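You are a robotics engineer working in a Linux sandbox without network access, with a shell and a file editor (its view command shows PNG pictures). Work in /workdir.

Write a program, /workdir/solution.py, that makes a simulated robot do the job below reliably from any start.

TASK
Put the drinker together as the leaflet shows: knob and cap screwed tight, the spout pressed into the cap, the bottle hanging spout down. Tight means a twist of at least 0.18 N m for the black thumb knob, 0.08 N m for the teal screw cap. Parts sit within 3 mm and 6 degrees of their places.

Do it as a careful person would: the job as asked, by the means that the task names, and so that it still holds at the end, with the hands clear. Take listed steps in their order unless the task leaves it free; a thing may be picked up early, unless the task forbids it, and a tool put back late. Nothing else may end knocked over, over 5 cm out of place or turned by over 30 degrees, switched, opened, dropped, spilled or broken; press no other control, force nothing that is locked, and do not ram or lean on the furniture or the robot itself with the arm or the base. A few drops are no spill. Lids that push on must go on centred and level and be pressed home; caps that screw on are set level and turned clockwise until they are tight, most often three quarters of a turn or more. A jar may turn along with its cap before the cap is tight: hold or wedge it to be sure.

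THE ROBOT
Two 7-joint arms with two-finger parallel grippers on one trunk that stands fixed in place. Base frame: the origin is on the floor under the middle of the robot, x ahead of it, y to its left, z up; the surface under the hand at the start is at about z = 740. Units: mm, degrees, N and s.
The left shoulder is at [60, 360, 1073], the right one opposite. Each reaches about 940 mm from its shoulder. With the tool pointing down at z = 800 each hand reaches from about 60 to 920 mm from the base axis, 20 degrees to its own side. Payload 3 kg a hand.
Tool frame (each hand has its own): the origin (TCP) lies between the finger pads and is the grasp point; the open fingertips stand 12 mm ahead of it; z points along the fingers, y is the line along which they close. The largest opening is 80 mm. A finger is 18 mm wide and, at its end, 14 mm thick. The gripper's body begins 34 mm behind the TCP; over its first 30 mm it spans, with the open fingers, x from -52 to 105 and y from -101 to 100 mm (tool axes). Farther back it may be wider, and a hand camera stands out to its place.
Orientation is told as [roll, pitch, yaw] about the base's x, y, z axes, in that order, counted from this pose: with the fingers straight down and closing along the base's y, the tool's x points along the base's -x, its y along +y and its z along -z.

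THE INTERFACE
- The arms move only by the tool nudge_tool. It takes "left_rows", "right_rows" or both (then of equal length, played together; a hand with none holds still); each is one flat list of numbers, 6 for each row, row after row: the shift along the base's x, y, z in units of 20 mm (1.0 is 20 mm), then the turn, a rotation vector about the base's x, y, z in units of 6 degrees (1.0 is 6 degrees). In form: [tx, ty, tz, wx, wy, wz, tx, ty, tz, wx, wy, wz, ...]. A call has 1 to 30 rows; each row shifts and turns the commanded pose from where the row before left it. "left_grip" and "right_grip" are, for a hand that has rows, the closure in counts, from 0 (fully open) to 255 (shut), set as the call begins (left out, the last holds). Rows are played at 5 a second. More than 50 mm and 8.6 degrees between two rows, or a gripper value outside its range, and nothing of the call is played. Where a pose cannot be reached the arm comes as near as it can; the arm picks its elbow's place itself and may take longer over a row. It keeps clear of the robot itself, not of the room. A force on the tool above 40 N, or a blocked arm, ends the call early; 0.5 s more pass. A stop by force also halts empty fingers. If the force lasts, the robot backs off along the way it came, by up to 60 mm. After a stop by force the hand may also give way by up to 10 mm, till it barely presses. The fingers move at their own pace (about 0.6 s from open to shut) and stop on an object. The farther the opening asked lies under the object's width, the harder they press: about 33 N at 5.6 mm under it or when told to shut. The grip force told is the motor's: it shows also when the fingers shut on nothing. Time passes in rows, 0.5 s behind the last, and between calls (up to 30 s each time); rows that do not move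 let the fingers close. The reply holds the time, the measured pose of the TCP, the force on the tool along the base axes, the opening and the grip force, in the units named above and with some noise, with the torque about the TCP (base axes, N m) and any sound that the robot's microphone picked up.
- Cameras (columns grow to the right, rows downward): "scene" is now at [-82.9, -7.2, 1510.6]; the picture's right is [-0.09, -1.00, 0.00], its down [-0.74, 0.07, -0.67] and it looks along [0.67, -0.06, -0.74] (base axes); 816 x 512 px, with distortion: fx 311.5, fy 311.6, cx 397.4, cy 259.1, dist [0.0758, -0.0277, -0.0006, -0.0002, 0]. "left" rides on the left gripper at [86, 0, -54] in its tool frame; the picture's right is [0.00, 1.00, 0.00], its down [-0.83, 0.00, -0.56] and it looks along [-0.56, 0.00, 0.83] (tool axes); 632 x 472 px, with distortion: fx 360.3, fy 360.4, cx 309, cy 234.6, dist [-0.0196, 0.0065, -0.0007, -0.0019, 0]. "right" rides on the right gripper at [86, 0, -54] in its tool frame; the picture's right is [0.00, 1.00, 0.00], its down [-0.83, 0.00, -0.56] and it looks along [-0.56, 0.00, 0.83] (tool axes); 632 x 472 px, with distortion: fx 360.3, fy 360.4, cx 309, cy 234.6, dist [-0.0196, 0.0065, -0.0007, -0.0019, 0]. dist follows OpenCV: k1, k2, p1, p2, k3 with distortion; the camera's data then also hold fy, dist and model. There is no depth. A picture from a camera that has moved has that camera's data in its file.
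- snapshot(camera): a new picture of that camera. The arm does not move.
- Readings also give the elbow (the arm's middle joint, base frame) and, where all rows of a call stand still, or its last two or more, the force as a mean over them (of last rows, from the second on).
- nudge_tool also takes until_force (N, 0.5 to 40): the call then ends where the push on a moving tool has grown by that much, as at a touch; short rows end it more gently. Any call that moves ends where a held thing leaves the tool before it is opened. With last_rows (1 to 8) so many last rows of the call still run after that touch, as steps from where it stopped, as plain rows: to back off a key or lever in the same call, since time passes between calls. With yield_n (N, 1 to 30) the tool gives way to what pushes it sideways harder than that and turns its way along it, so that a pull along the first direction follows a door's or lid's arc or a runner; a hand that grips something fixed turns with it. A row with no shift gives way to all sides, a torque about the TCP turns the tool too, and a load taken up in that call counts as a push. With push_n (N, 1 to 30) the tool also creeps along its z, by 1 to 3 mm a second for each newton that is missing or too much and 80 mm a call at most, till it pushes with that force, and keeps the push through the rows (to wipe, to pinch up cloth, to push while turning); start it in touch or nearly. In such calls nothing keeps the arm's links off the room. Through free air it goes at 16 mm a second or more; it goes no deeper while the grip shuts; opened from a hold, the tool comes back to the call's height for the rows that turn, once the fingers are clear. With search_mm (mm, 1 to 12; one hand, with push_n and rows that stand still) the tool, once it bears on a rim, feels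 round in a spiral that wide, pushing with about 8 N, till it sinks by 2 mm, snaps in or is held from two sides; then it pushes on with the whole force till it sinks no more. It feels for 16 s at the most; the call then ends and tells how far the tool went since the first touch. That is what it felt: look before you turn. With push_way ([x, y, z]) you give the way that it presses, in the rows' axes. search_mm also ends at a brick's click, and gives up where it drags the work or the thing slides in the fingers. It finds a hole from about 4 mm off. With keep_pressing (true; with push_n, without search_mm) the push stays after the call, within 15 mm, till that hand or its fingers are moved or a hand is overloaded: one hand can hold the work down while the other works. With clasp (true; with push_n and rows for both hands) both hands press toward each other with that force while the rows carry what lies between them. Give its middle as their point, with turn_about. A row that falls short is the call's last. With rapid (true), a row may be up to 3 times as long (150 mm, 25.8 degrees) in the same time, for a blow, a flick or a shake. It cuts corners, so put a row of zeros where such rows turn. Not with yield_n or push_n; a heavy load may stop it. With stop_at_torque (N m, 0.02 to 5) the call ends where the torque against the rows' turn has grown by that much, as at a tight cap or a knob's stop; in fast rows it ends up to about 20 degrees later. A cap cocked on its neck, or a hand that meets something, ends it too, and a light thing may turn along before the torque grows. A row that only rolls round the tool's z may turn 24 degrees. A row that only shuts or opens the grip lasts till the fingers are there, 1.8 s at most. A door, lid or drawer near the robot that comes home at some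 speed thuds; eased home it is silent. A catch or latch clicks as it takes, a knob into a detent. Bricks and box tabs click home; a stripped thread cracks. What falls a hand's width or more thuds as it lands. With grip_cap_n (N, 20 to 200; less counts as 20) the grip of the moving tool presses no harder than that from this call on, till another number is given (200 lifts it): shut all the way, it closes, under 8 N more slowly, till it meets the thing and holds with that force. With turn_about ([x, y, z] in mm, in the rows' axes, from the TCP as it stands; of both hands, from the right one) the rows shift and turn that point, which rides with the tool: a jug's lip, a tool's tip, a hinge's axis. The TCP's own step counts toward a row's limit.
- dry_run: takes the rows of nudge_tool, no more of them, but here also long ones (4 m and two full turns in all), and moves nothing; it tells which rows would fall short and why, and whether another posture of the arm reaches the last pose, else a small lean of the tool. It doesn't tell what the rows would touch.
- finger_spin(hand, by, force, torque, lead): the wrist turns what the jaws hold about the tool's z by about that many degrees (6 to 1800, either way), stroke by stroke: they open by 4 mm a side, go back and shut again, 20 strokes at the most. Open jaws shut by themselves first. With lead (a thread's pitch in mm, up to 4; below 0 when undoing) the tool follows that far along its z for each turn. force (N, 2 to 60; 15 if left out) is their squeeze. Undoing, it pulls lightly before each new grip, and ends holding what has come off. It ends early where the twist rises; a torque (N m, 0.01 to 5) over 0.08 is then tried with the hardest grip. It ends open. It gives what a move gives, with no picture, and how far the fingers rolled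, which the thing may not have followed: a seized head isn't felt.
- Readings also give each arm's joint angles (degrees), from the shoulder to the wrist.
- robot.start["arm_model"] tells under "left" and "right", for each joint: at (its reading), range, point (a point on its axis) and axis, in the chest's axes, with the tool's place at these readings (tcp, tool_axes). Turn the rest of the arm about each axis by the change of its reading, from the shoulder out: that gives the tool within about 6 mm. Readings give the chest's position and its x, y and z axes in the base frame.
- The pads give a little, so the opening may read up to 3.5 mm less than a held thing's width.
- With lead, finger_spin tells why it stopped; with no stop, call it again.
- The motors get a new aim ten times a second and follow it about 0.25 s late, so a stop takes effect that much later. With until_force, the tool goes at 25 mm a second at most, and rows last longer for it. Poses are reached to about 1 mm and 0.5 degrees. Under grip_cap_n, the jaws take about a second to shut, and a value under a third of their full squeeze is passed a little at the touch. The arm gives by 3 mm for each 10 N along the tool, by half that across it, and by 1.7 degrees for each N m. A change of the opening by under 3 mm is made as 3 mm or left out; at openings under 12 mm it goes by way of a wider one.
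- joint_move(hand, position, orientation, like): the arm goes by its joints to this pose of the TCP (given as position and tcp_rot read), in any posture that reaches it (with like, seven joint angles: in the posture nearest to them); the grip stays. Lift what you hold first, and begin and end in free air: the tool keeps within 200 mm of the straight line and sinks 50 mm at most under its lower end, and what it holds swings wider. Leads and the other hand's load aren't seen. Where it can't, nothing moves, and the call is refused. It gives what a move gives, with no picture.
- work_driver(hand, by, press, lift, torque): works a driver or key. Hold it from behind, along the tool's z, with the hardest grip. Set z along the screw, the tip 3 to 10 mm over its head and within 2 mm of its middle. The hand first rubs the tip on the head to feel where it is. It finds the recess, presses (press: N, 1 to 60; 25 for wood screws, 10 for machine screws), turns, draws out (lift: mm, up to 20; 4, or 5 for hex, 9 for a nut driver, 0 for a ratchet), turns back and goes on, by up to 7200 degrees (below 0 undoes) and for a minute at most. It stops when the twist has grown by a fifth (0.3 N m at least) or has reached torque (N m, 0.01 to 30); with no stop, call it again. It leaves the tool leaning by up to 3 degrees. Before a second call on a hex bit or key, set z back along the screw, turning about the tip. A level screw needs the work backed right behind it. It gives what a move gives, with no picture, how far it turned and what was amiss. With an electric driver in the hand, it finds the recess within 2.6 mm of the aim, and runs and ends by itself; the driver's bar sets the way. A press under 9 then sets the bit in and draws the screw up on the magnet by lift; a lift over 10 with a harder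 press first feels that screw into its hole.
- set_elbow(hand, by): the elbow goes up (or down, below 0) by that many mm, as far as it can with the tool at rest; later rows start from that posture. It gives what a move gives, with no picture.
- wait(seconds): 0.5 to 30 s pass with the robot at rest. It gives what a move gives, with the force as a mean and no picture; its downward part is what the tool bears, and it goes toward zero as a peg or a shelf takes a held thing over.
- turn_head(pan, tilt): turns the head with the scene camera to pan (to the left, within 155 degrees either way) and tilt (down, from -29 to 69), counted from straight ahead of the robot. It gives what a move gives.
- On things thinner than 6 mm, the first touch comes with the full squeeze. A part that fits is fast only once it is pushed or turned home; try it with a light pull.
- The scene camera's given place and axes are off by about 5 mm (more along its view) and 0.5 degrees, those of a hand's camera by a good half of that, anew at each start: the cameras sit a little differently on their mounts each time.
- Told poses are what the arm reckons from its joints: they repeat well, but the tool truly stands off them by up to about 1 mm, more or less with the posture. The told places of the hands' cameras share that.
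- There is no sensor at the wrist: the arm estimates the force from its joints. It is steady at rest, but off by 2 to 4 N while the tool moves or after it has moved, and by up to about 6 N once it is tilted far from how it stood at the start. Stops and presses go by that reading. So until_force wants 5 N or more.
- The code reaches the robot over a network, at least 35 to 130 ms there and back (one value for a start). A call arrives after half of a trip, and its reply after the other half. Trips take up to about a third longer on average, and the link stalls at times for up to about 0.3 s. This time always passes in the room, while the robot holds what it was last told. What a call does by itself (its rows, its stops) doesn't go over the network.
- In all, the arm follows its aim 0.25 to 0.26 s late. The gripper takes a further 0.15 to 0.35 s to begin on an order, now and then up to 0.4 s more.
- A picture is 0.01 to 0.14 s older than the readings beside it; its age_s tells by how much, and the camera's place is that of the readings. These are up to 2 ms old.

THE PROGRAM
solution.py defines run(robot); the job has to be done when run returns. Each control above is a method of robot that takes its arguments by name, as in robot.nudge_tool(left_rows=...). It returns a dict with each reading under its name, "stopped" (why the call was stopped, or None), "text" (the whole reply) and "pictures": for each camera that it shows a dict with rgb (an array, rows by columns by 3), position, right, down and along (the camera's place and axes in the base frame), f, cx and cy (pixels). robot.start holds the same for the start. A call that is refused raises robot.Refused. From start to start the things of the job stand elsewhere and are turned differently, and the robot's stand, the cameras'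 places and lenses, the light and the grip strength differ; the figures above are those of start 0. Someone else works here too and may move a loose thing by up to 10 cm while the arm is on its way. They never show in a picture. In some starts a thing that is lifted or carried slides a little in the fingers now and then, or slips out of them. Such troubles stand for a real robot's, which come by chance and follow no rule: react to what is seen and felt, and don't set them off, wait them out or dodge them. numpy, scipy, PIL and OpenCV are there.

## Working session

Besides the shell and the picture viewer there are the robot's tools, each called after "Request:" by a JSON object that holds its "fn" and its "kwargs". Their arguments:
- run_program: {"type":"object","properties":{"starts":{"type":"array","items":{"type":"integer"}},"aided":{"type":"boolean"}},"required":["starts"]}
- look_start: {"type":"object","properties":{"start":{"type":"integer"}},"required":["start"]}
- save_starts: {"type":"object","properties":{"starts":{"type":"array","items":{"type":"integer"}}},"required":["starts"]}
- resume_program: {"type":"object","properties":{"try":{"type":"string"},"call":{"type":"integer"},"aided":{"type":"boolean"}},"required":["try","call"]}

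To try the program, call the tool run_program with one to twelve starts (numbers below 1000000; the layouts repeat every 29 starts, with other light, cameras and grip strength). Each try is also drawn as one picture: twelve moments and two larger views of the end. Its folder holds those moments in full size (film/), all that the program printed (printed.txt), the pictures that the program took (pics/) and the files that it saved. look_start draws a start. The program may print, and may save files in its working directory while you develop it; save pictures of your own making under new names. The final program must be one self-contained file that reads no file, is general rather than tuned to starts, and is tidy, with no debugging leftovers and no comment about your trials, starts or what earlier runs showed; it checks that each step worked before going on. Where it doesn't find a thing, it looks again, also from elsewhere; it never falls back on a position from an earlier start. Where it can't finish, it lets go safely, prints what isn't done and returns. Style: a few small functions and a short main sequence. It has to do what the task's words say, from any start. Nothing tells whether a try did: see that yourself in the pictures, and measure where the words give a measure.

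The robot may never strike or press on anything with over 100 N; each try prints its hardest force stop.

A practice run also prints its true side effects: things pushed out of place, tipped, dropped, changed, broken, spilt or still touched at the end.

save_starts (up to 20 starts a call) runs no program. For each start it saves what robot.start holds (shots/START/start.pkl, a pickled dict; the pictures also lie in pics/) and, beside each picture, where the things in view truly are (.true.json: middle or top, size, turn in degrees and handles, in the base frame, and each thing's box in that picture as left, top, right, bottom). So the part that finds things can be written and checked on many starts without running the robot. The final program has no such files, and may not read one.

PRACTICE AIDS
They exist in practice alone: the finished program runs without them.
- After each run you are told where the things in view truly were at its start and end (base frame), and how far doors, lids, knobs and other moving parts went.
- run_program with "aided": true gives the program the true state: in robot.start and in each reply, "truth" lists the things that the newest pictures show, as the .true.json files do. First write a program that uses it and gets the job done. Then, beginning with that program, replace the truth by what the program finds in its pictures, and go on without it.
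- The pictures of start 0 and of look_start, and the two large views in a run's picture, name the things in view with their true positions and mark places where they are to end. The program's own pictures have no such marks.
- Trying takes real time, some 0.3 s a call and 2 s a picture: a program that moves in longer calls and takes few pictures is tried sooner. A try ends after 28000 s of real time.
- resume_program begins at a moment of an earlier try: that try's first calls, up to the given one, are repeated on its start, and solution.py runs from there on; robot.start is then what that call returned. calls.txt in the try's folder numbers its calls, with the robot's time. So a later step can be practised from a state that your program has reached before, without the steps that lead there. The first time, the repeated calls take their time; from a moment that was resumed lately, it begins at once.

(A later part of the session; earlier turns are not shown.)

```bash
cd /workdir; ls; wc -l p/*.py; cat p/1_geo.py p/2_kit.py
```

```text
base.py
dev.py
devlib.py
devtail.py
exp_common.py
exp_run.py
label.py
lib.py
lst.py
mont.py
p
pics
replay.py
runs
shots
show.py
shw.py
solution.py
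src
start0
t1.py
t10.py
t11.py
t12.py
t13.py
t14.py
t15.py
t16.py
t2.py
t3.py
t4.py
t5.py
t6.py
t7.py
t8.py
t9.py
v
  187 p/1_geo.py
   96 p/2_kit.py
   44 p/3_chain.py
  320 p/4_see.py
  280 p/5_robot.py
  927 total
"""Puts the drinker together: dish, sleeve, bracket, knob, cap, spout, and the bottle hung spout down.

The parts are found by their colours and measured by fitting their edges in the hand cameras' pictures.
Grasps are chosen against a model of everything on the table. Units: mm, degrees, N and N m.
"""
from collections import namedtuple
from functools import cached_property, lru_cache

import cv2
import numpy as np
from scipy.spatial.transform import Rotation


class Trouble(Exception):
    """A step did not work as planned."""


# ---------------------------------------------------------------- poses (4 x 4)

def shift(x=0.0, y=0.0, z=0.0):
    pose = np.eye(4)
    pose[:3, 3] = x, y, z
    return pose


def turn(x=0.0, y=0.0, z=0.0):
    """A turn by the rotation vector (x, y, z)."""
    pose = np.eye(4)
    pose[:3, :3] = cv2.Rodrigues(np.radians([x, y, z], dtype=float))[0]
    return pose


def twist(six):
    return shift(*six[:3]) @ turn(*six[3:])


def frame(origin, axes):
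    pose = shift(*origin)
    pose[:3, :3] = Rotation.from_matrix(np.transpose(axes)).as_matrix()
    return pose


def carry(pose, points):
    return points @ pose[..., :3, :3].swapaxes(-1, -2) + pose[..., None, :3, 3]


def rotvec(pose):
    return Rotation.from_matrix(pose[..., :3, :3]).as_rotvec(degrees=True)


def angle(a, b):
    return np.degrees(np.arccos(np.clip(np.sum(a * b, -1), -1, 1)))


def norm(v):
    return np.sqrt(np.einsum("...i,...i", v, v))


def yaws(step):
    return np.array([turn(z=yaw) for yaw in range(0, 360, step)])


inv = np.linalg.inv
UP = np.array([0.0, 0.0, 1.0])
SAME, DOWN = np.eye(4), turn(y=180)


# ---------------------------------------------------------------- shapes

class Box:
    def __init__(self, z0, z1, hx, hy, x=0.0, y=0.0):
        self.mid, self.half = np.array([x, y, (z0 + z1) / 2]), np.array([hx, hy, (z1 - z0) / 2])
        self.hull = self.mid + self.half * [[x, y, z] for z in (-1, 1) for y in (-1, 1) for x in (-1, 1)]

    def distance(self, p):
        q = np.abs(p - self.mid) - self.half
        return norm(np.maximum(q, 0)) + np.minimum(np.maximum(np.maximum(q[..., 0], q[..., 1]), q[..., 2]), 0)

    def edges(self, step):
        """Yields the points and the tangents of each edge."""
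        for k, tangent in enumerate(np.eye(3)):
            n = max(2, int(2 * self.half[k] / step))
            for corner in self.hull[self.hull[:, k] < self.mid[k]]:
                along = 2 * self.half[k] * (np.arange(n) + 0.5) / n
                yield corner + along[:, None] * tangent, np.tile(tangent, (n, 1))

    def outline(self, step, eye):
        return []


class Round:
    """A cylinder along z."""

    def __init__(self, z0, z1, radius, x=0.0, y=0.0):
        self.z0, self.z1, self.radius, self.foot = z0, z1, radius, np.array([x, y, 0.0])
        self.hull = np.vstack([self.at(z, np.arange(16) * np.pi / 8) for z in (z0, z1)])

    def at(self, z, a):
        return self.foot + np.stack(np.broadcast_arrays(self.radius * np.cos(a), self.radius * np.sin(a), z), -1)

    def distance(self, p):
        side = norm(p[..., :2] - self.foot[:2]) - self.radius
        end = np.maximum(self.z0 - p[..., 2], p[..., 2] - self.z1)
        return np.sqrt(np.maximum(side, 0) ** 2 + np.maximum(end, 0) ** 2) + np.minimum(np.maximum(side, end), 0)

    def edges(self, step):
        a = np.linspace(0, 2 * np.pi, max(8, int(2 * np.pi * self.radius / step)), endpoint=False)
        for z in (self.z0, self.z1):
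            yield self.at(z, a), np.stack([-np.sin(a), np.cos(a), 0 * a], -1)

    def outline(self, step, eye):
        """Yields the two lines along which an eye sees the mantle end."""
        n = max(2, int((self.z1 - self.z0) / step))
        z = self.z0 + (self.z1 - self.z0) * (np.arange(n) + 0.5) / n
        x, y, _ = eye - self.foot
        for side in (-1, 1) if np.hypot(x, y) > self.radius else ():
            yield self.at(z, np.arctan2(y, x) + side * np.arccos(self.radius / np.hypot(x, y))), np.tile(UP, (n, 1))


class Shape:
    """Solids, given by their paint, less holes. Edges are sampled `step` mm apart."""

    def __init__(self, step, holes=(), **paints):
        self.step, self.holes, self.paints = step, list(holes), paints
        self.solids = sum(paints.values(), [])
        self.hull = np.vstack([solid.hull for solid in self.solids])
        self.mid = (self.hull.min(0) + self.hull.max(0)) / 2
        self.size = norm(self.hull - self.mid).max()
        self.probes = np.vstack([self.hull] + [points for solid in self.solids
                                               for points, _ in solid.edges(3 * step + 2)])

    def distance(self, p, solids=None):
        d = np.min([solid.distance(p) for solid in solids or self.solids], 0)
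        return np.max([d] + [-hole.distance(p) for hole in self.holes], 0)

    def middle(self, pose):
        return carry(pose, self.mid[None])[..., 0, :]

    @cached_property
    def creases(self):
        edges = [edge for piece in self.solids + self.holes for edge in piece.edges(self.step)]
        points, tangents = (np.vstack(column) for column in zip(*edges))
        u = np.where(np.abs(tangents[:, 2:]) > 0.5, [1.0, 0, 0], UP)
        a = (np.arange(16)[:, None, None] + 0.5) * np.pi / 8
        solid = (self.distance(points + 0.3 * (np.cos(a) * u + np.sin(a) * np.cross(tangents, u))) < 0).sum(0)
        return points[solid % 8 != 0], tangents[solid % 8 != 0]

    @cached_property
    def skin(self):
        """Points all over the surface, and the number of each one's paint."""
        step = 0.7 * self.step
        ranges = [np.arange(low + step / 2, high, step) for low, high in zip(self.hull.min(0), self.hull.max(0))]
        grid = np.stack(np.meshgrid(*ranges), -1).reshape(-1, 3)
        points = grid[np.abs(self.distance(grid) + 0.4 * step) < 0.6 * step]
        return points, np.argmin([self.distance(points, solids) for solids in self.paints.values()], 0)

    def hides(self, points, eye):
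        """Which points lie behind the shape, as seen from the eye."""
        way = norm(eye - points)
        ray = (eye - points) / way[:, None]
        middle = np.sum((self.mid - points) * ray, 1)
        t, end = np.maximum(middle - self.size, 0.4), np.minimum(middle + self.size, way - 35)
        hit = np.zeros(len(points), bool)
        todo = np.flatnonzero(norm(points + middle[:, None] * ray - self.mid) < self.size)
        for n in range(40):
            todo = todo[~hit[todo] & (t[todo] < end[todo])]
            if not len(todo):
                break
            d = self.distance(points[todo] + t[todo, None] * ray[todo])
            hit[todo] = d < -0.08
            t[todo] += np.maximum(d, 0.4 + 0.1 * n)
        return hit

    def seen_edges(self, eye):
        lines = [line for solid in self.solids for line in solid.outline(self.step, eye)]
        points, tangents = (np.vstack(column) for column in zip(self.creases, *lines))
        seen = ~self.hides(points, eye)
        return points[seen], tangents[seen]

    def gap(self, poses, other, place, far=30.0):
        """The distance, up to `far`, from this shape at each of its poses to another shape."""
        local, gap = inv(place) @ poses, np.full(len(poses), far)
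        near = self.distance(other.middle(inv(local))) < other.size + far
        if near.any():
            gap[near] = np.minimum(other.distance(carry(local[near], self.probes)).min(1),
                                   self.distance(carry(inv(local[near]), other.probes)).min(1))
        return np.minimum(gap, far)


# ---------------------------------------------------------------- the kit (a part's origin is the middle of its foot)

TABLE_HEIGHT, BOARD_THICKNESS, BOARD_SIZE = 740, 17, np.array([300, 780])
POST_X, RING_X, POST_TOP, STUD_TOP = 39.5, -15.5, 100, 114
CAP_ON_NECK, CAP_SCREWED, SPOUT_PRESSED, SHOULDER = 93, 89, 105.5, 78

FLOOR = Shape(100, green=[Box(-BOARD_THICKNESS, 0, *BOARD_SIZE / 2)], pine=[Box(-200, -BOARD_THICKNESS, 900, 900)])
FIXTURES = Shape(2, pine=[Box(0, 10, 6, 24, x=68.5), Box(0, 10, 6, 24, x=-68.5), Box(0, 10, 24, 6, y=58.5),
                          Box(0, 10, 24, 6, y=-58.5), Round(0, 15, 6, 49.5, 150), Round(0, 20, 6, 37, 260),
                          Box(0, 22, 4, 22, -37.5, 260), Round(0, 8, 12, 0, -245)])
LEAFLET = Shape(5, white=[Box(0, 300, 40, 220, x=40)])
LEAFLET_LEAN = 27
STAND = Shape(2.5, [Round(14, 17.5, 20.9, RING_X)],
              steel=[Box(2, 13, 62, 52), Round(13, 17.5, 23.5, RING_X), Box(13, 98.6, 7, 7, POST_X),
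                     Round(98.6, STUD_TOP, 3, POST_X)])
BOTTLE = [Round(0, SHOULDER, 21), Round(SHOULDER, 84, 15.6), Round(84, 99.5, 11)]


def cap(z):
    return [Round(z, z + 15, 15), Round(z + 15, z + 24, 10)]


def spout(z):
    return dict(red=[Round(z, z + 7.5, 5.9), Round(z + 7.5, z + 18, 8.5)], steel=[Round(z + 18, z + 41, 3.2)])


Grasp = namedtuple("Grasp", "pose width cost")
Part = namedtuple("Part", "shape twins rests grasps")


def grasps(width, spots, cost=0, best=0, ways=(SAME,)):
    """Pinches at the spots (x, z), from every side round the closing axis; `best` degrees from above is best."""
    return [Grasp(shift(x, 0, z) @ way @ turn(y=tilt) @ DOWN @ shift(z=-3), width,
                  cost + 2 * n + 0.1 * abs(abs(tilt) - best))
            for n, (x, z) in enumerate(spots) for way in ways for tilt in range(-165, 181, 15)]


def rests(*tilts):
    """Ways to lie: turned about y by each tilt and, unless the axis stands upright, in every direction."""
    return [yaw @ turn(y=tilt) for tilt in tilts for yaw in (yaws(15) if tilt % 180 else [SAME])]


ROUND, SQUARE = yaws(15), yaws(90)
PARTS = {
    "bracket": Part(Shape(2, [Box(0, 32, 7.45, 7.45), Round(22, 32, 16.5, -55)],
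                          wood=[Box(0, 22, 12, 12), Box(22, 32, 24, 13, -10), Round(22, 32, 26, -55)]),
                    np.array([SAME]),
                    [yaw @ lie for yaw in yaws(15) for lie in (
                        SAME, turn(y=-18), turn(y=-30), turn(y=-15) @ turn(x=20), turn(y=-15) @ turn(x=-20), DOWN,
                        turn(y=12) @ turn(x=90), turn(y=12) @ turn(x=-90))],
                    grasps(26, [(-19, 28), (-8, 28), (2, 28)], ways=yaws(180))
                    + grasps(24, [(0, 9)], 8, ways=yaws(180))
                    + grasps(52, [(-55, 28)], 8, ways=[turn(z=yaw) for yaw in (0, 30, 150, 180, 210, 330)])
                    + grasps(10, [(-55, 27)], 15, ways=[turn(z=yaw) @ shift(y=20) @ turn(x=-90) @ flip
                                                        for yaw in (0, 45, 90, 135, 180) for flip in yaws(180)])),
    "sleeve": Part(Shape(1.5, [Box(0, 56, 7.45, 7.45)], wood=[Box(0, 56, 12, 12)]),
                   np.vstack([SQUARE, shift(z=56) @ DOWN @ SQUARE]),
                   [turn(z=yaw) for yaw in range(0, 90, 10)] + rests(90)[:12],
                   grasps(24, [(0, 50), (0, 42)])),
    "bottle": Part(Shape(2, [Round(84, 100, 9.5)], blue=BOTTLE), ROUND, rests(0, 90),
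                   grasps(42, [(0, 64)], 3) + grasps(22, [(0, 94)])),
    "dish": Part(Shape(1.5, [Round(2, 14, 18.3)], steel=[Round(0, 14, 19.6)]), ROUND, rests(0, 180),
                 grasps(39, [(0, 15), (0, 17)]) + grasps(39, [(0, 0)], best=180)),
    "knob": Part(Shape(1, [Round(0, 17, 3.4)], black=[Round(0, 4, 10), Round(4, 17, 13.2)]), ROUND, rests(0, 90, 180),
                 grasps(26, [(0, 12), (0, 15)]) + grasps(26, [(0, 5)], best=180)),
    "cap": Part(Shape(1, [Round(0, 13, 11.5), Round(14, 24, 6.4)], teal=cap(0)), ROUND, rests(0, 90, 180),
                grasps(30, [(0, 12), (0, 15)]) + grasps(30, [(0, 4)], best=180)),
    "spout": Part(Shape(0.8, **spout(0)), ROUND, rests(90, 0),
                  grasps(17, [(0, 17)], best=90)),
    "capped bottle": Part(Shape(1.5, [Round(103, 113, 6.4)], blue=BOTTLE, teal=cap(CAP_SCREWED)), ROUND, rests(0, 95),
                          grasps(30, [(0, 101)]) + grasps(42, [(0, 18), (0, 60)], best=180)),
    "filled bottle": Part(Shape(1.5, blue=BOTTLE, teal=cap(CAP_SCREWED), **spout(SPOUT_PRESSED)), ROUND, rests(90, 0),
                          grasps(42, [(0, 18), (0, 45), (0, 62)], best=180)),
}


# ---------------------------------------------------------------- the hands (tool frame)

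CAMERA = frame([86, 0, -54], [[0, 1, 0], [-0.83, 0, -0.56], [-0.56, 0, 0.83]])
PAD_EDGES = np.array([[[-8.7, 1.5, -5.1], [-8.8, 7.0, -5.2]], [[8.35, 9.4, -3.5], [8.2, 9.4, 9.5]],
                      [[7.3, 2.0, 11.0], [7.3, 8.5, 11.15]], [[-7.5, 8.0, -5.25], [6.0, 8.0, -5.25]]])
PAD_MIDDLE = np.array([1.0, 4.5, 0.0])


@lru_cache(maxsize=None)
def fingers(opening):
    return Shape(1.5, white=[Box(z0, z1, hx, (y1 - y0) / 2, y=side * (opening + y0 + y1) / 2) for side in (1, -1)
                             for z0, z1, hx, y0, y1 in ((-6, 11.5, 9, 0, 14.5), (-20, -6, 10, 8, 22),
                                                        (-34, -20, 11, 12, 27))])


HAND = Shape(3, white=[Box(-60, -34, 22, 102), Box(-110, -60, 31, 102), Box(-82, -46, 14, 16, -40),
                       Box(-88, -47, 20, 16, 92), Box(-102, -68, 30, 14, 55), Round(-160, -110, 80),
                       Round(-250, -160, 55)])
```

```bash
cd /workdir; cat p/3_chain.py p/4_see.py
```

```text
# ---------------------------------------------------------------- the arms' kinematics

EASY_POSTURE = np.array([10.0, 0, 0, 120, 0, 60, -45])


class Chain:
    """Forward and inverse kinematics of one arm, for many poses at once."""

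    def __init__(self, model, chest):
        self.zero, self.range = np.array(model["at"]), np.array(model["range"])
        self.points = carry(chest, np.array(model["point"]))
        self.axes = np.array(model["axis"]) @ chest[:3, :3].T
        self.axes /= norm(self.axes)[:, None]
        self.tool = chest @ frame(model["tcp"], model["tool_axes"])

    def forward(self, joints):
        """The tool's poses, and a point and the direction of each joint's axis."""
        pose, points, axes = np.tile(SAME, (len(joints), 1, 1)), [], []
        for point, axis, by in zip(self.points, self.axes, (joints - self.zero).T):
            points.append(carry(pose, point[None])[:, 0])
            axes.append(pose[:, :3, :3] @ axis)
            step = np.tile(SAME, (len(joints), 1, 1))
            step[:, :3, :3] = Rotation.from_rotvec(by[:, None] * axis, degrees=True).as_matrix()
            step[:, :3, 3] = point - step[:, :3, :3] @ point
            pose = pose @ step
        return pose @ self.tool, np.stack(points, 1), np.stack(axes, 1)

    def solve(self, poses, rounds=50):
        """Joint angles, and how many degrees they keep from their limits (-1: out of reach)."""
        joints, (low, high) = np.tile(EASY_POSTURE, (len(poses), 1)), self.range.T
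        for n in range(rounds):
            now, points, axes = self.forward(joints)
            swing = rotvec(poses[:, :3, :3] @ now[:, :3, :3].swapaxes(1, 2))
            miss = np.hstack([(poses - now)[:, :3, 3] / 300, np.radians(swing)])
            jac = np.concatenate([np.cross(axes, now[:, None, :3, 3] - points) / 300, axes], 2)
            wish = np.maximum(low + 30 - joints, 0) - np.maximum(joints - high + 30, 0)
            wish[:, 2] -= 0.3 * joints[:, 2]
            wish *= 0.5 * (n < rounds - 12)
            rest = np.degrees(miss) - np.einsum("nji,nj->ni", jac, wish)
            step = wish + np.einsum("nij,nj->ni", jac @ inv(jac.swapaxes(1, 2) @ jac + 2e-3 * np.eye(6)), rest)
            joints = np.clip(joints + step / np.maximum(1, np.abs(step).max(1) / 20)[:, None], low, high)
        return joints, np.where(norm(miss) < 0.003, np.minimum(joints - low, high - joints).min(1), -1)


# ---------------------------------------------------------------- pictures

# log(red / green) and log(blue / green), counted from the board's: mean, change with brightness, spread.
MATERIALS = {
    "green": ((-0.01, 0.00), (0.07, 0.09), (0.03, 0.03)),
    "pine": ((0.44, -0.27), (-0.09, 0.17), (0.04, 0.04)),
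    "wood": ((0.59, -0.53), (-0.11, 0.25), (0.06, 0.10)),
    "grey": ((0.27, 0.07), (-0.01, 0.00), (0.05, 0.06)),
    "blue": ((0.07, 0.20), (0.08, 0.06), (0.05, 0.04)),
    "teal": ((-0.90, 0.08), (0.10, 0.07), (0.28, 0.06)),
    "red": ((0.95, -0.19), (-0.20, 0.02), (0.16, 0.08)),
}


def sample(image, pixels):
    return cv2.remap(image, pixels.astype(np.float32), None, cv2.INTER_LINEAR, borderMode=cv2.BORDER_REPLICATE)


class View:
    """A picture with the true pose of its camera, that camera's colour of the board, and what stands in the way."""

    def __init__(self, picture, mount=SAME, green=None, screens=()):
        self.pose = frame(picture["position"], [picture[key] for key in ("right", "down", "along")]) @ mount
        self.eye, self.green, self.screens = self.pose[:3, 3], green, list(screens)
        self.focal = np.array([picture["f"], picture.get("fy", picture["f"])])
        self.centre = np.array([picture["cx"], picture["cy"]])
        self.dist = np.array(picture.get("dist", np.zeros(5)), float)
        self.rgb = np.asarray(picture["rgb"], np.float32)
        self.light = cv2.GaussianBlur(((self.rgb + 8) / 100) ** 2, (0, 0), 0.7)
        self.log = np.log(cv2.GaussianBlur(self.rgb, (0, 0), 1.0) + 6)
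        self.limit = np.array(self.rgb.shape[1::-1]) - 1

    def project(self, pose, points):
        """Pixels of the points of a thing, given its pose in the camera's frame."""
        p = carry(pose, points)
        x, y = np.moveaxis(np.clip(p[..., :2] / np.maximum(p[..., 2:], 1), -1.6, 1.6), -1, 0)
        k1, k2, p1, p2, k3 = self.dist
        r = x * x + y * y
        gain = 1 + np.minimum(r, 2.5) * (k1 + np.minimum(r, 2.5) * (k2 + r * k3))
        bent = [x * gain + 2 * p1 * x * y + p2 * (r + 2 * x * x), y * gain + p1 * (r + 2 * y * y) + 2 * p2 * x * y]
        return np.stack(bent, -1) * self.focal + self.centre

    def pixels(self, points, pose=SAME):
        return self.project(inv(self.pose) @ pose, points)

    def points(self, pixels, height):
        """Where the pixels' rays meet a level plane."""
        flat = ((np.asarray(pixels, float) - self.centre) / self.focal).reshape(-1, 1, 2)
        flat = cv2.undistortPoints(flat, np.eye(3), self.dist)[:, 0]
        rays = np.c_[flat, np.ones(len(flat))] @ self.pose[:3, :3].T
        return self.eye + rays * (height - self.eye[2]) / np.minimum(rays[:, 2:], -0.05)

    def inside(self, pixels):
        return ((pixels > 3) & (pixels < self.limit - 3)).all(-1)

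    @cached_property
    def paints(self):
        """For each paint, how likely each pixel shows it."""
        log = self.log - np.float32(self.green)
        bright = log[..., 1]
        tint, noise = log[..., ::2] - bright[..., None], 1.2 * np.exp(-self.log[..., ::2])
        odds = {}
        for name, (mean, slope, spread) in MATERIALS.items():
            spread = np.hypot(np.float32(spread), noise)
            miss = norm((tint - np.float32(mean) - np.float32(slope) * np.maximum(bright, -1.4)[..., None]) / spread)
            odds[name] = (1 + miss ** 2 / 6) ** -4 / (spread[..., 0] * spread[..., 1])
        total = sum(odds.values()) + 0.02
        paints = {name: share / total for name, share in odds.items()}
        return dict(paints, black=paints["grey"] * np.clip(-0.2 - 2 * bright, 0, 1),
                    steel=paints["grey"] * np.clip(3.4 + 2 * bright, 0, 1))

    def covered(self):
        """A mask of the pixels that show the screens."""
        mask = np.zeros(self.rgb.shape[:2], np.uint8)
        for shape, pose in self.screens:
            for solid in shape.solids:
                if carry(inv(self.pose) @ pose, solid.hull)[:, 2].min() > 15:
                    cv2.fillConvexPoly(mask, cv2.convexHull(np.int32(self.pixels(solid.hull, pose).round())), 1)
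        return cv2.dilate(mask, np.ones((5, 5))) > 0

    def evidence(self, shape):
        """One layer for each paint of the shape: 1 where a pixel has it, -1 where not, 0 behind the screens."""
        return np.dstack([2 * self.paints[name] - 1 for name in shape.paints]) * ~self.covered()[..., None]

    def stamp(self, shape, pose, scale):
        """The shape's paints as layers of a small picture, and the place of its corner."""
        points, paint = shape.skin
        order = np.argsort(-carry(inv(self.pose) @ pose, points)[:, 2])
        pixels = np.int32((self.pixels(points[order], pose) + 0.5) * scale + 1000) - 1000
        corner = pixels.min(0)
        labels = np.full((pixels.max(0) - corner + 1)[::-1], -1)
        labels[pixels[:, 1] - corner[1], pixels[:, 0] - corner[0]] = paint[order]
        return np.float32(labels[..., None] == np.arange(len(shape.paints))), corner

    def edges(self, shape, pose):
        """The edge points of a shape that this camera can see, with their tangents."""
        points, tangents = shape.seen_edges(carry(inv(pose), self.eye[None])[0])
        seen = self.inside(self.pixels(points, pose))
        for screen, place in self.screens:
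            seen &= ~screen.hides(carry(inv(place) @ pose, points), carry(inv(place), self.eye[None])[0])
        return points[seen], tangents[seen]

    def match(self, pose, points, tangents, reach):
        """For each edge point: its normal in the picture, the way along it to the best step, and how clear that is."""
        at = self.project(pose, points)
        along = self.project(pose, points + 0.2 * tangents) - at
        along /= norm(along)[:, None] + 1e-9
        normal = along[:, ::-1] * [1, -1]
        offsets = np.arange(-reach - 1, reach + 1.1, 0.5)
        line = at[:, None] + offsets[:, None] * normal[:, None]
        profile = sum(sample(self.light, line + k * along[:, None]) for k in (-1.5, 0, 1.5)) / 3
        slope = norm(profile[:, 2:] - profile[:, :-2])
        before, here, after = slope[:, :-2], slope[:, 1:-1], slope[:, 2:]
        where = offsets[2:-2] + 0.25 * (before - after) / np.minimum(before - 2 * here + after, -1e-6)
        step = 10 * norm(profile[:, 3:-1] ** 0.25 - profile[:, 1:-3] ** 0.25)
        clear = step ** 2 / (step ** 2 + 0.35 ** 2) * ((here >= before) & (here > after))
        best = np.arange(len(at)), np.argmax(clear * step ** 0.3 * np.exp(-(where / reach) ** 2), 1)
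        return normal, np.clip(where[best], -reach, reach), clear[best]


# ---------------------------------------------------------------- fitting shapes to pictures

Fit = namedtuple("Fit", "score pose")


def adjust(sights, spread, reaches):
    """Fits a twist, of the given spread about zero, so that edges fall on steps in the pictures.

    A sight is a view, edge points with tangents, and the poses that the twist stands between to bring the points
    into the camera's frame. Returns the twist and the share of the points that found their step.
    """
    spread = np.asarray(spread, float)
    x, share = np.zeros(6), 0.0
    for reach in reaches:
        matrix, vector, hits = np.diag(spread ** -2), -x / spread ** 2, [np.zeros(1)]
        twists = np.array([twist(x + d) for d in 0.01 * np.eye(7, 6)])
        for view, (points, tangents), before, after in sights:
            if len(points) > 2:
                poses = before @ twists @ after
                normal, off, clear = view.match(poses[-1], points, tangents, reach)
                moved = view.project(poses, points)
                jac = np.sum((moved[:-1] - moved[-1]) * normal, 2) / 0.01
                weight = clear / (1 + (off / (0.35 * reach)) ** 2)
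                matrix, vector = matrix + (jac * weight) @ jac.T, vector + (jac * weight) @ off
                hits.append(clear * np.exp(-(off / 1.2) ** 2))
        x, share = x + np.linalg.solve(matrix, vector), np.concatenate(hits).mean()
    return twist(x), share


def refine(shape, pose, views, spread, axes=SAME, reaches=(7, 5, 4, 3, 2, 2)):
    """The pose whose edges fit the views best; spread is its freedom along and about the axes."""
    pivot = frame(shape.middle(pose), axes[:3, :3].T)
    sights = [(view, view.edges(shape, pose), inv(view.pose) @ pivot, inv(pivot) @ pose) for view in views]
    change, share = adjust(sights, spread, reaches)
    return Fit(share, pivot @ change @ inv(pivot) @ pose)


class Colours:
    """Compares the colours in a view with a shape's, at a scale that suits the shape near a given point."""

    def __init__(self, view, shape, point):
        self.view, self.shape = view, shape
        self.scale = min(1.0, norm(point - view.eye) / view.focal[0] / (1.1 * shape.step))
        layers = cv2.resize(view.evidence(shape), None, fx=self.scale, fy=self.scale, interpolation=cv2.INTER_AREA)
        self.layers = np.pad(np.atleast_3d(layers), ((1, 1), (1, 1), (0, 0)))

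    def cut(self, pose, margin):
        """The shape's stamp, and the evidence under it and a margin round it."""
        stamp, corner = self.view.stamp(self.shape, pose, self.scale)
        rows, columns = (np.clip(np.arange(-margin, size + margin) + first + 1, 0, limit - 1)
                         for size, first, limit in zip(stamp.shape, corner[::-1], self.layers.shape))
        return stamp, self.layers[rows][:, columns]

    def slide(self, pose):
        """The best sum of evidence within the shape's own size, and the way there in pixels."""
        margin = int(0.8 * self.shape.size / self.shape.step)
        stamp, window = self.cut(pose, margin)
        _, total, _, at = cv2.minMaxLoc(cv2.matchTemplate(np.ascontiguousarray(window), stamp, cv2.TM_CCORR))
        return total, np.subtract(at, margin) / self.scale

    def fill(self, pose):
        """1 if the shape at this pose has its colours all over and none of them around it, 0 if it has them nowhere."""
        stamp, window = self.cut(pose, 4)
        stamp = np.pad(stamp, ((4, 4), (4, 4), (0, 0)))
        inner, outer = (cv2.dilate(stamp.max(2), np.ones((n, n))) for n in (3, 9))
        spill = np.mean(np.maximum(window[outer > inner].max(1), 0))
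        return (0.5 + 0.5 * np.sum(window * stamp) / stamp.sum()) * (1 - 0.8 * spill)


def settle(shape, pose, stand):
    """Lets a shape down onto the table, the board or the stand's base."""
    x, y, z = np.abs(carry(inv(stand) @ pose, shape.probes) + [0, 0, 1000]).T
    ground = np.select([(x < 60) & (y < 50), (x < BOARD_SIZE[0] / 2 - 2) & (y < BOARD_SIZE[1] / 2 - 2)],
                       [14, 0], -BOARD_THICKNESS)
    return shift(z=(ground + 1000 - z).max()) @ pose


def patches(view, shape, stand, count):
    """Pixels in the middle of the patches on the table that have the shape's main paint."""
    width = int(0.8 * shape.size * view.focal[0] / (view.eye[2] - stand[2, 3])) | 1
    paint = np.maximum(view.evidence(shape)[..., 0], 0)
    blobs = cv2.blur(paint, (width, width)) - cv2.blur(paint, (4 * width, 4 * width))
    for _ in range(4 * count):
        _, strength, _, pixel = cv2.minMaxLoc(blobs)
        if strength < 0.06 or not count:
            return
        cv2.circle(blobs, pixel, 2 * width, 0, -1)
        x, y, _ = carry(inv(stand), view.points([pixel], stand[2, 3]))[0]
        if -240 < x < 330 and abs(y) < 500:
            count -= 1
            yield np.array(pixel, float)


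def guesses(view, shape, lies, pixel, stand, count):
    """The resting poses near a pixel that agree best with the colours there."""
    point = view.points([pixel], stand[2, 3] + shape.mid[2])[0]
    colours, found = Colours(view, shape, point), []
    for lie in lies:
        pose = settle(shape, shift(*point - shape.middle(lie)) @ lie, stand)
        total, way = colours.slide(pose)
        target = view.pixels(shape.middle(pose)[None]) + way
        for _ in range(2):
            middle = shape.middle(pose)
            pose = settle(shape, shift(*view.points(target, middle[2])[0] - middle) @ pose, stand)
        found.append(Fit(total, pose))
    return [fit.pose for fit in sorted(found, key=lambda fit: -fit.score)[:count] if fit.score > 0]


def judge(shape, poses, views, spread, axes=SAME):
    """Refines each pose; returns the one whose edges and colours agree best with the views."""
    best = Fit(0.0, None)
    for pose in poses:
        share, pose = refine(shape, pose, views, spread, axes)
        if share > best.score:
            share, pose = refine(shape, pose, views, spread, axes, (3, 2, 2))
            fills = [Colours(view, shape, shape.middle(pose)).fill(pose) for view in views]
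            best = max(best, Fit(share * max(fills), pose), key=lambda fit: fit.score)
    return best


def find(part, views, stand, spread, patch_count=3, guess_count=4):
    """Searches the views for a part that rests on the table."""
    poses = [pose for view in views for pixel in patches(view, part.shape, stand, patch_count)
             for pose in guesses(view, part.shape, part.rests, pixel, stand, guess_count)]
    return judge(part.shape, poses, views, spread)


def calibrate(sightings):
    """The error of a hand camera's mount, from views of the hand's own pads: (view, tool pose, opening)."""
    grid = np.stack(np.meshgrid(*[np.arange(-14, 15) * step for step in (0.7, 0.7, 1.1)]), -1).reshape(-1, 1, 3)
    sights, contrast = [], 0
    for view, tool, opening in sightings:
        mirror = np.array([[[1, 1, 1]], [[1, -1, 1]]])
        points = np.linspace(PAD_EDGES[:, 0], PAD_EDGES[:, 1], 8).reshape(-1, 3)
        tangents = np.tile(PAD_EDGES[:, 1] - PAD_EDGES[:, 0], (8, 1)) / 10
        dark, bright, points = (np.vstack((points + step * (points - PAD_MIDDLE) + [0, opening / 2, 0]) * mirror)
                                for step in (-0.1, 0.1, 0))
        seen = inv(view.pose) @ tool
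        dark, bright = (sample(view.log[..., 1], view.project(SAME, carry(seen, side) + grid)) for side in (dark, bright))
        contrast += np.tanh(bright - dark).sum(1)
        sights.append((view, (points, np.vstack(tangents * mirror)), seen))
    start = shift(*grid[np.argmax(contrast), 0])
    change, share = adjust([(view, edges, SAME, start @ seen) for view, edges, seen in sights],
                           [2, 2, 2, 0.1, 0.1, 0.1], (4, 3, 2, 2))
    return Fit(share, inv(change @ start))


def board_green(view, stand):
    """The board's colour in its better lit parts."""
    pixels = view.pixels(np.stack(np.meshgrid(range(-130, 131, 10), range(-370, 371, 10), 0), -1).reshape(-1, 3), stand)
    colours = sample(view.log, pixels[None])[0][view.inside(pixels)]
    colours = colours[colours[:, 1] > colours[:, 0] + 0.08]
    if len(colours) < 100:
        raise Trouble("the board is not in view")
    return np.median(colours[np.argsort(colours[:, 1])[len(colours) // 2:-len(colours) // 10]], 0)


def largest_outline(mask):
    outlines, _ = cv2.findContours(np.uint8(mask), cv2.RETR_EXTERNAL, cv2.CHAIN_APPROX_NONE)
    return max(outlines, key=cv2.contourArea)[:, 0] if outlines else None


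def find_board(view):
    """The pose of the board's top, roughly, or None."""
    red, green, blue = np.moveaxis(view.log, -1, 0)
    outline = largest_outline(cv2.morphologyEx(np.uint8((green > red + 0.06) & (green > blue + 0.06)),
                                               cv2.MORPH_CLOSE, np.ones((5, 5))))
    if outline is None:
        return None
    height = TABLE_HEIGHT + BOARD_THICKNESS
    middle, size, yaw = cv2.minAreaRect(np.float32(view.points(outline, height)[:, :2]))
    if np.abs(np.sort(size) - BOARD_SIZE).max() > 50:
        return None
    return shift(*middle, height) @ turn(z=(yaw + 90 * (size[0] > size[1]) + 90) % 180 - 90)


def find_stand(views, board):
    """The stand in the board's middle, with its post at either end."""
    poses = [board @ shift(x, y) @ way for x in (-14, 0, 14) for y in (-12, 0, 12) for way in yaws(180)]
    poses = [refine(STAND, pose, views, [9, 9, 3, 0.01, 0.01, 1], reaches=(10, 8, 6, 4, 3)) for pose in poses]
    return judge(STAND, [max(poses, key=lambda fit: fit.score).pose], views, [3, 3, 1, 0.01, 0.01, 0.5])


def find_leaflet(views, stand):
    """The leaflet's face, from the line on which it meets the table behind the board, or None."""
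    x, y = np.meshgrid(np.arange(155, 280, 2.0), np.arange(-450, 450, 2.0))
    grid = carry(stand, np.dstack([x, y, 0 * x - BOARD_THICKNESS]))
    paper = [sample(view.paints["steel"], view.pixels(grid)) * view.inside(view.pixels(grid)) for view in views]
    outline = largest_outline(cv2.blur(np.max(paper, 0), (3, 3)) > 0.5)
    if outline is None:
        return None
    corners = cv2.approxPolyDP(cv2.convexHull(outline), 1.5, True)[:, 0]
    front = corners[corners[:, 0] < corners[:, 0].max() - 5]
    sides = [(a, b) for a, b in zip(corners, np.roll(corners, 1, 0)) if a.tolist() in front.tolist() and b.tolist() in front.tolist()]
    if not sides:
        return None
    a, b = (grid[row, column] for column, row in sorted(max(sides, key=lambda side: norm(side[0] - side[1])), key=lambda c: c[1]))
    return shift(*(a + b) / 2) @ turn(z=np.degrees(np.arctan2(a[0] - b[0], b[1] - a[1]))) @ turn(y=LEAFLET_LEAN)
```

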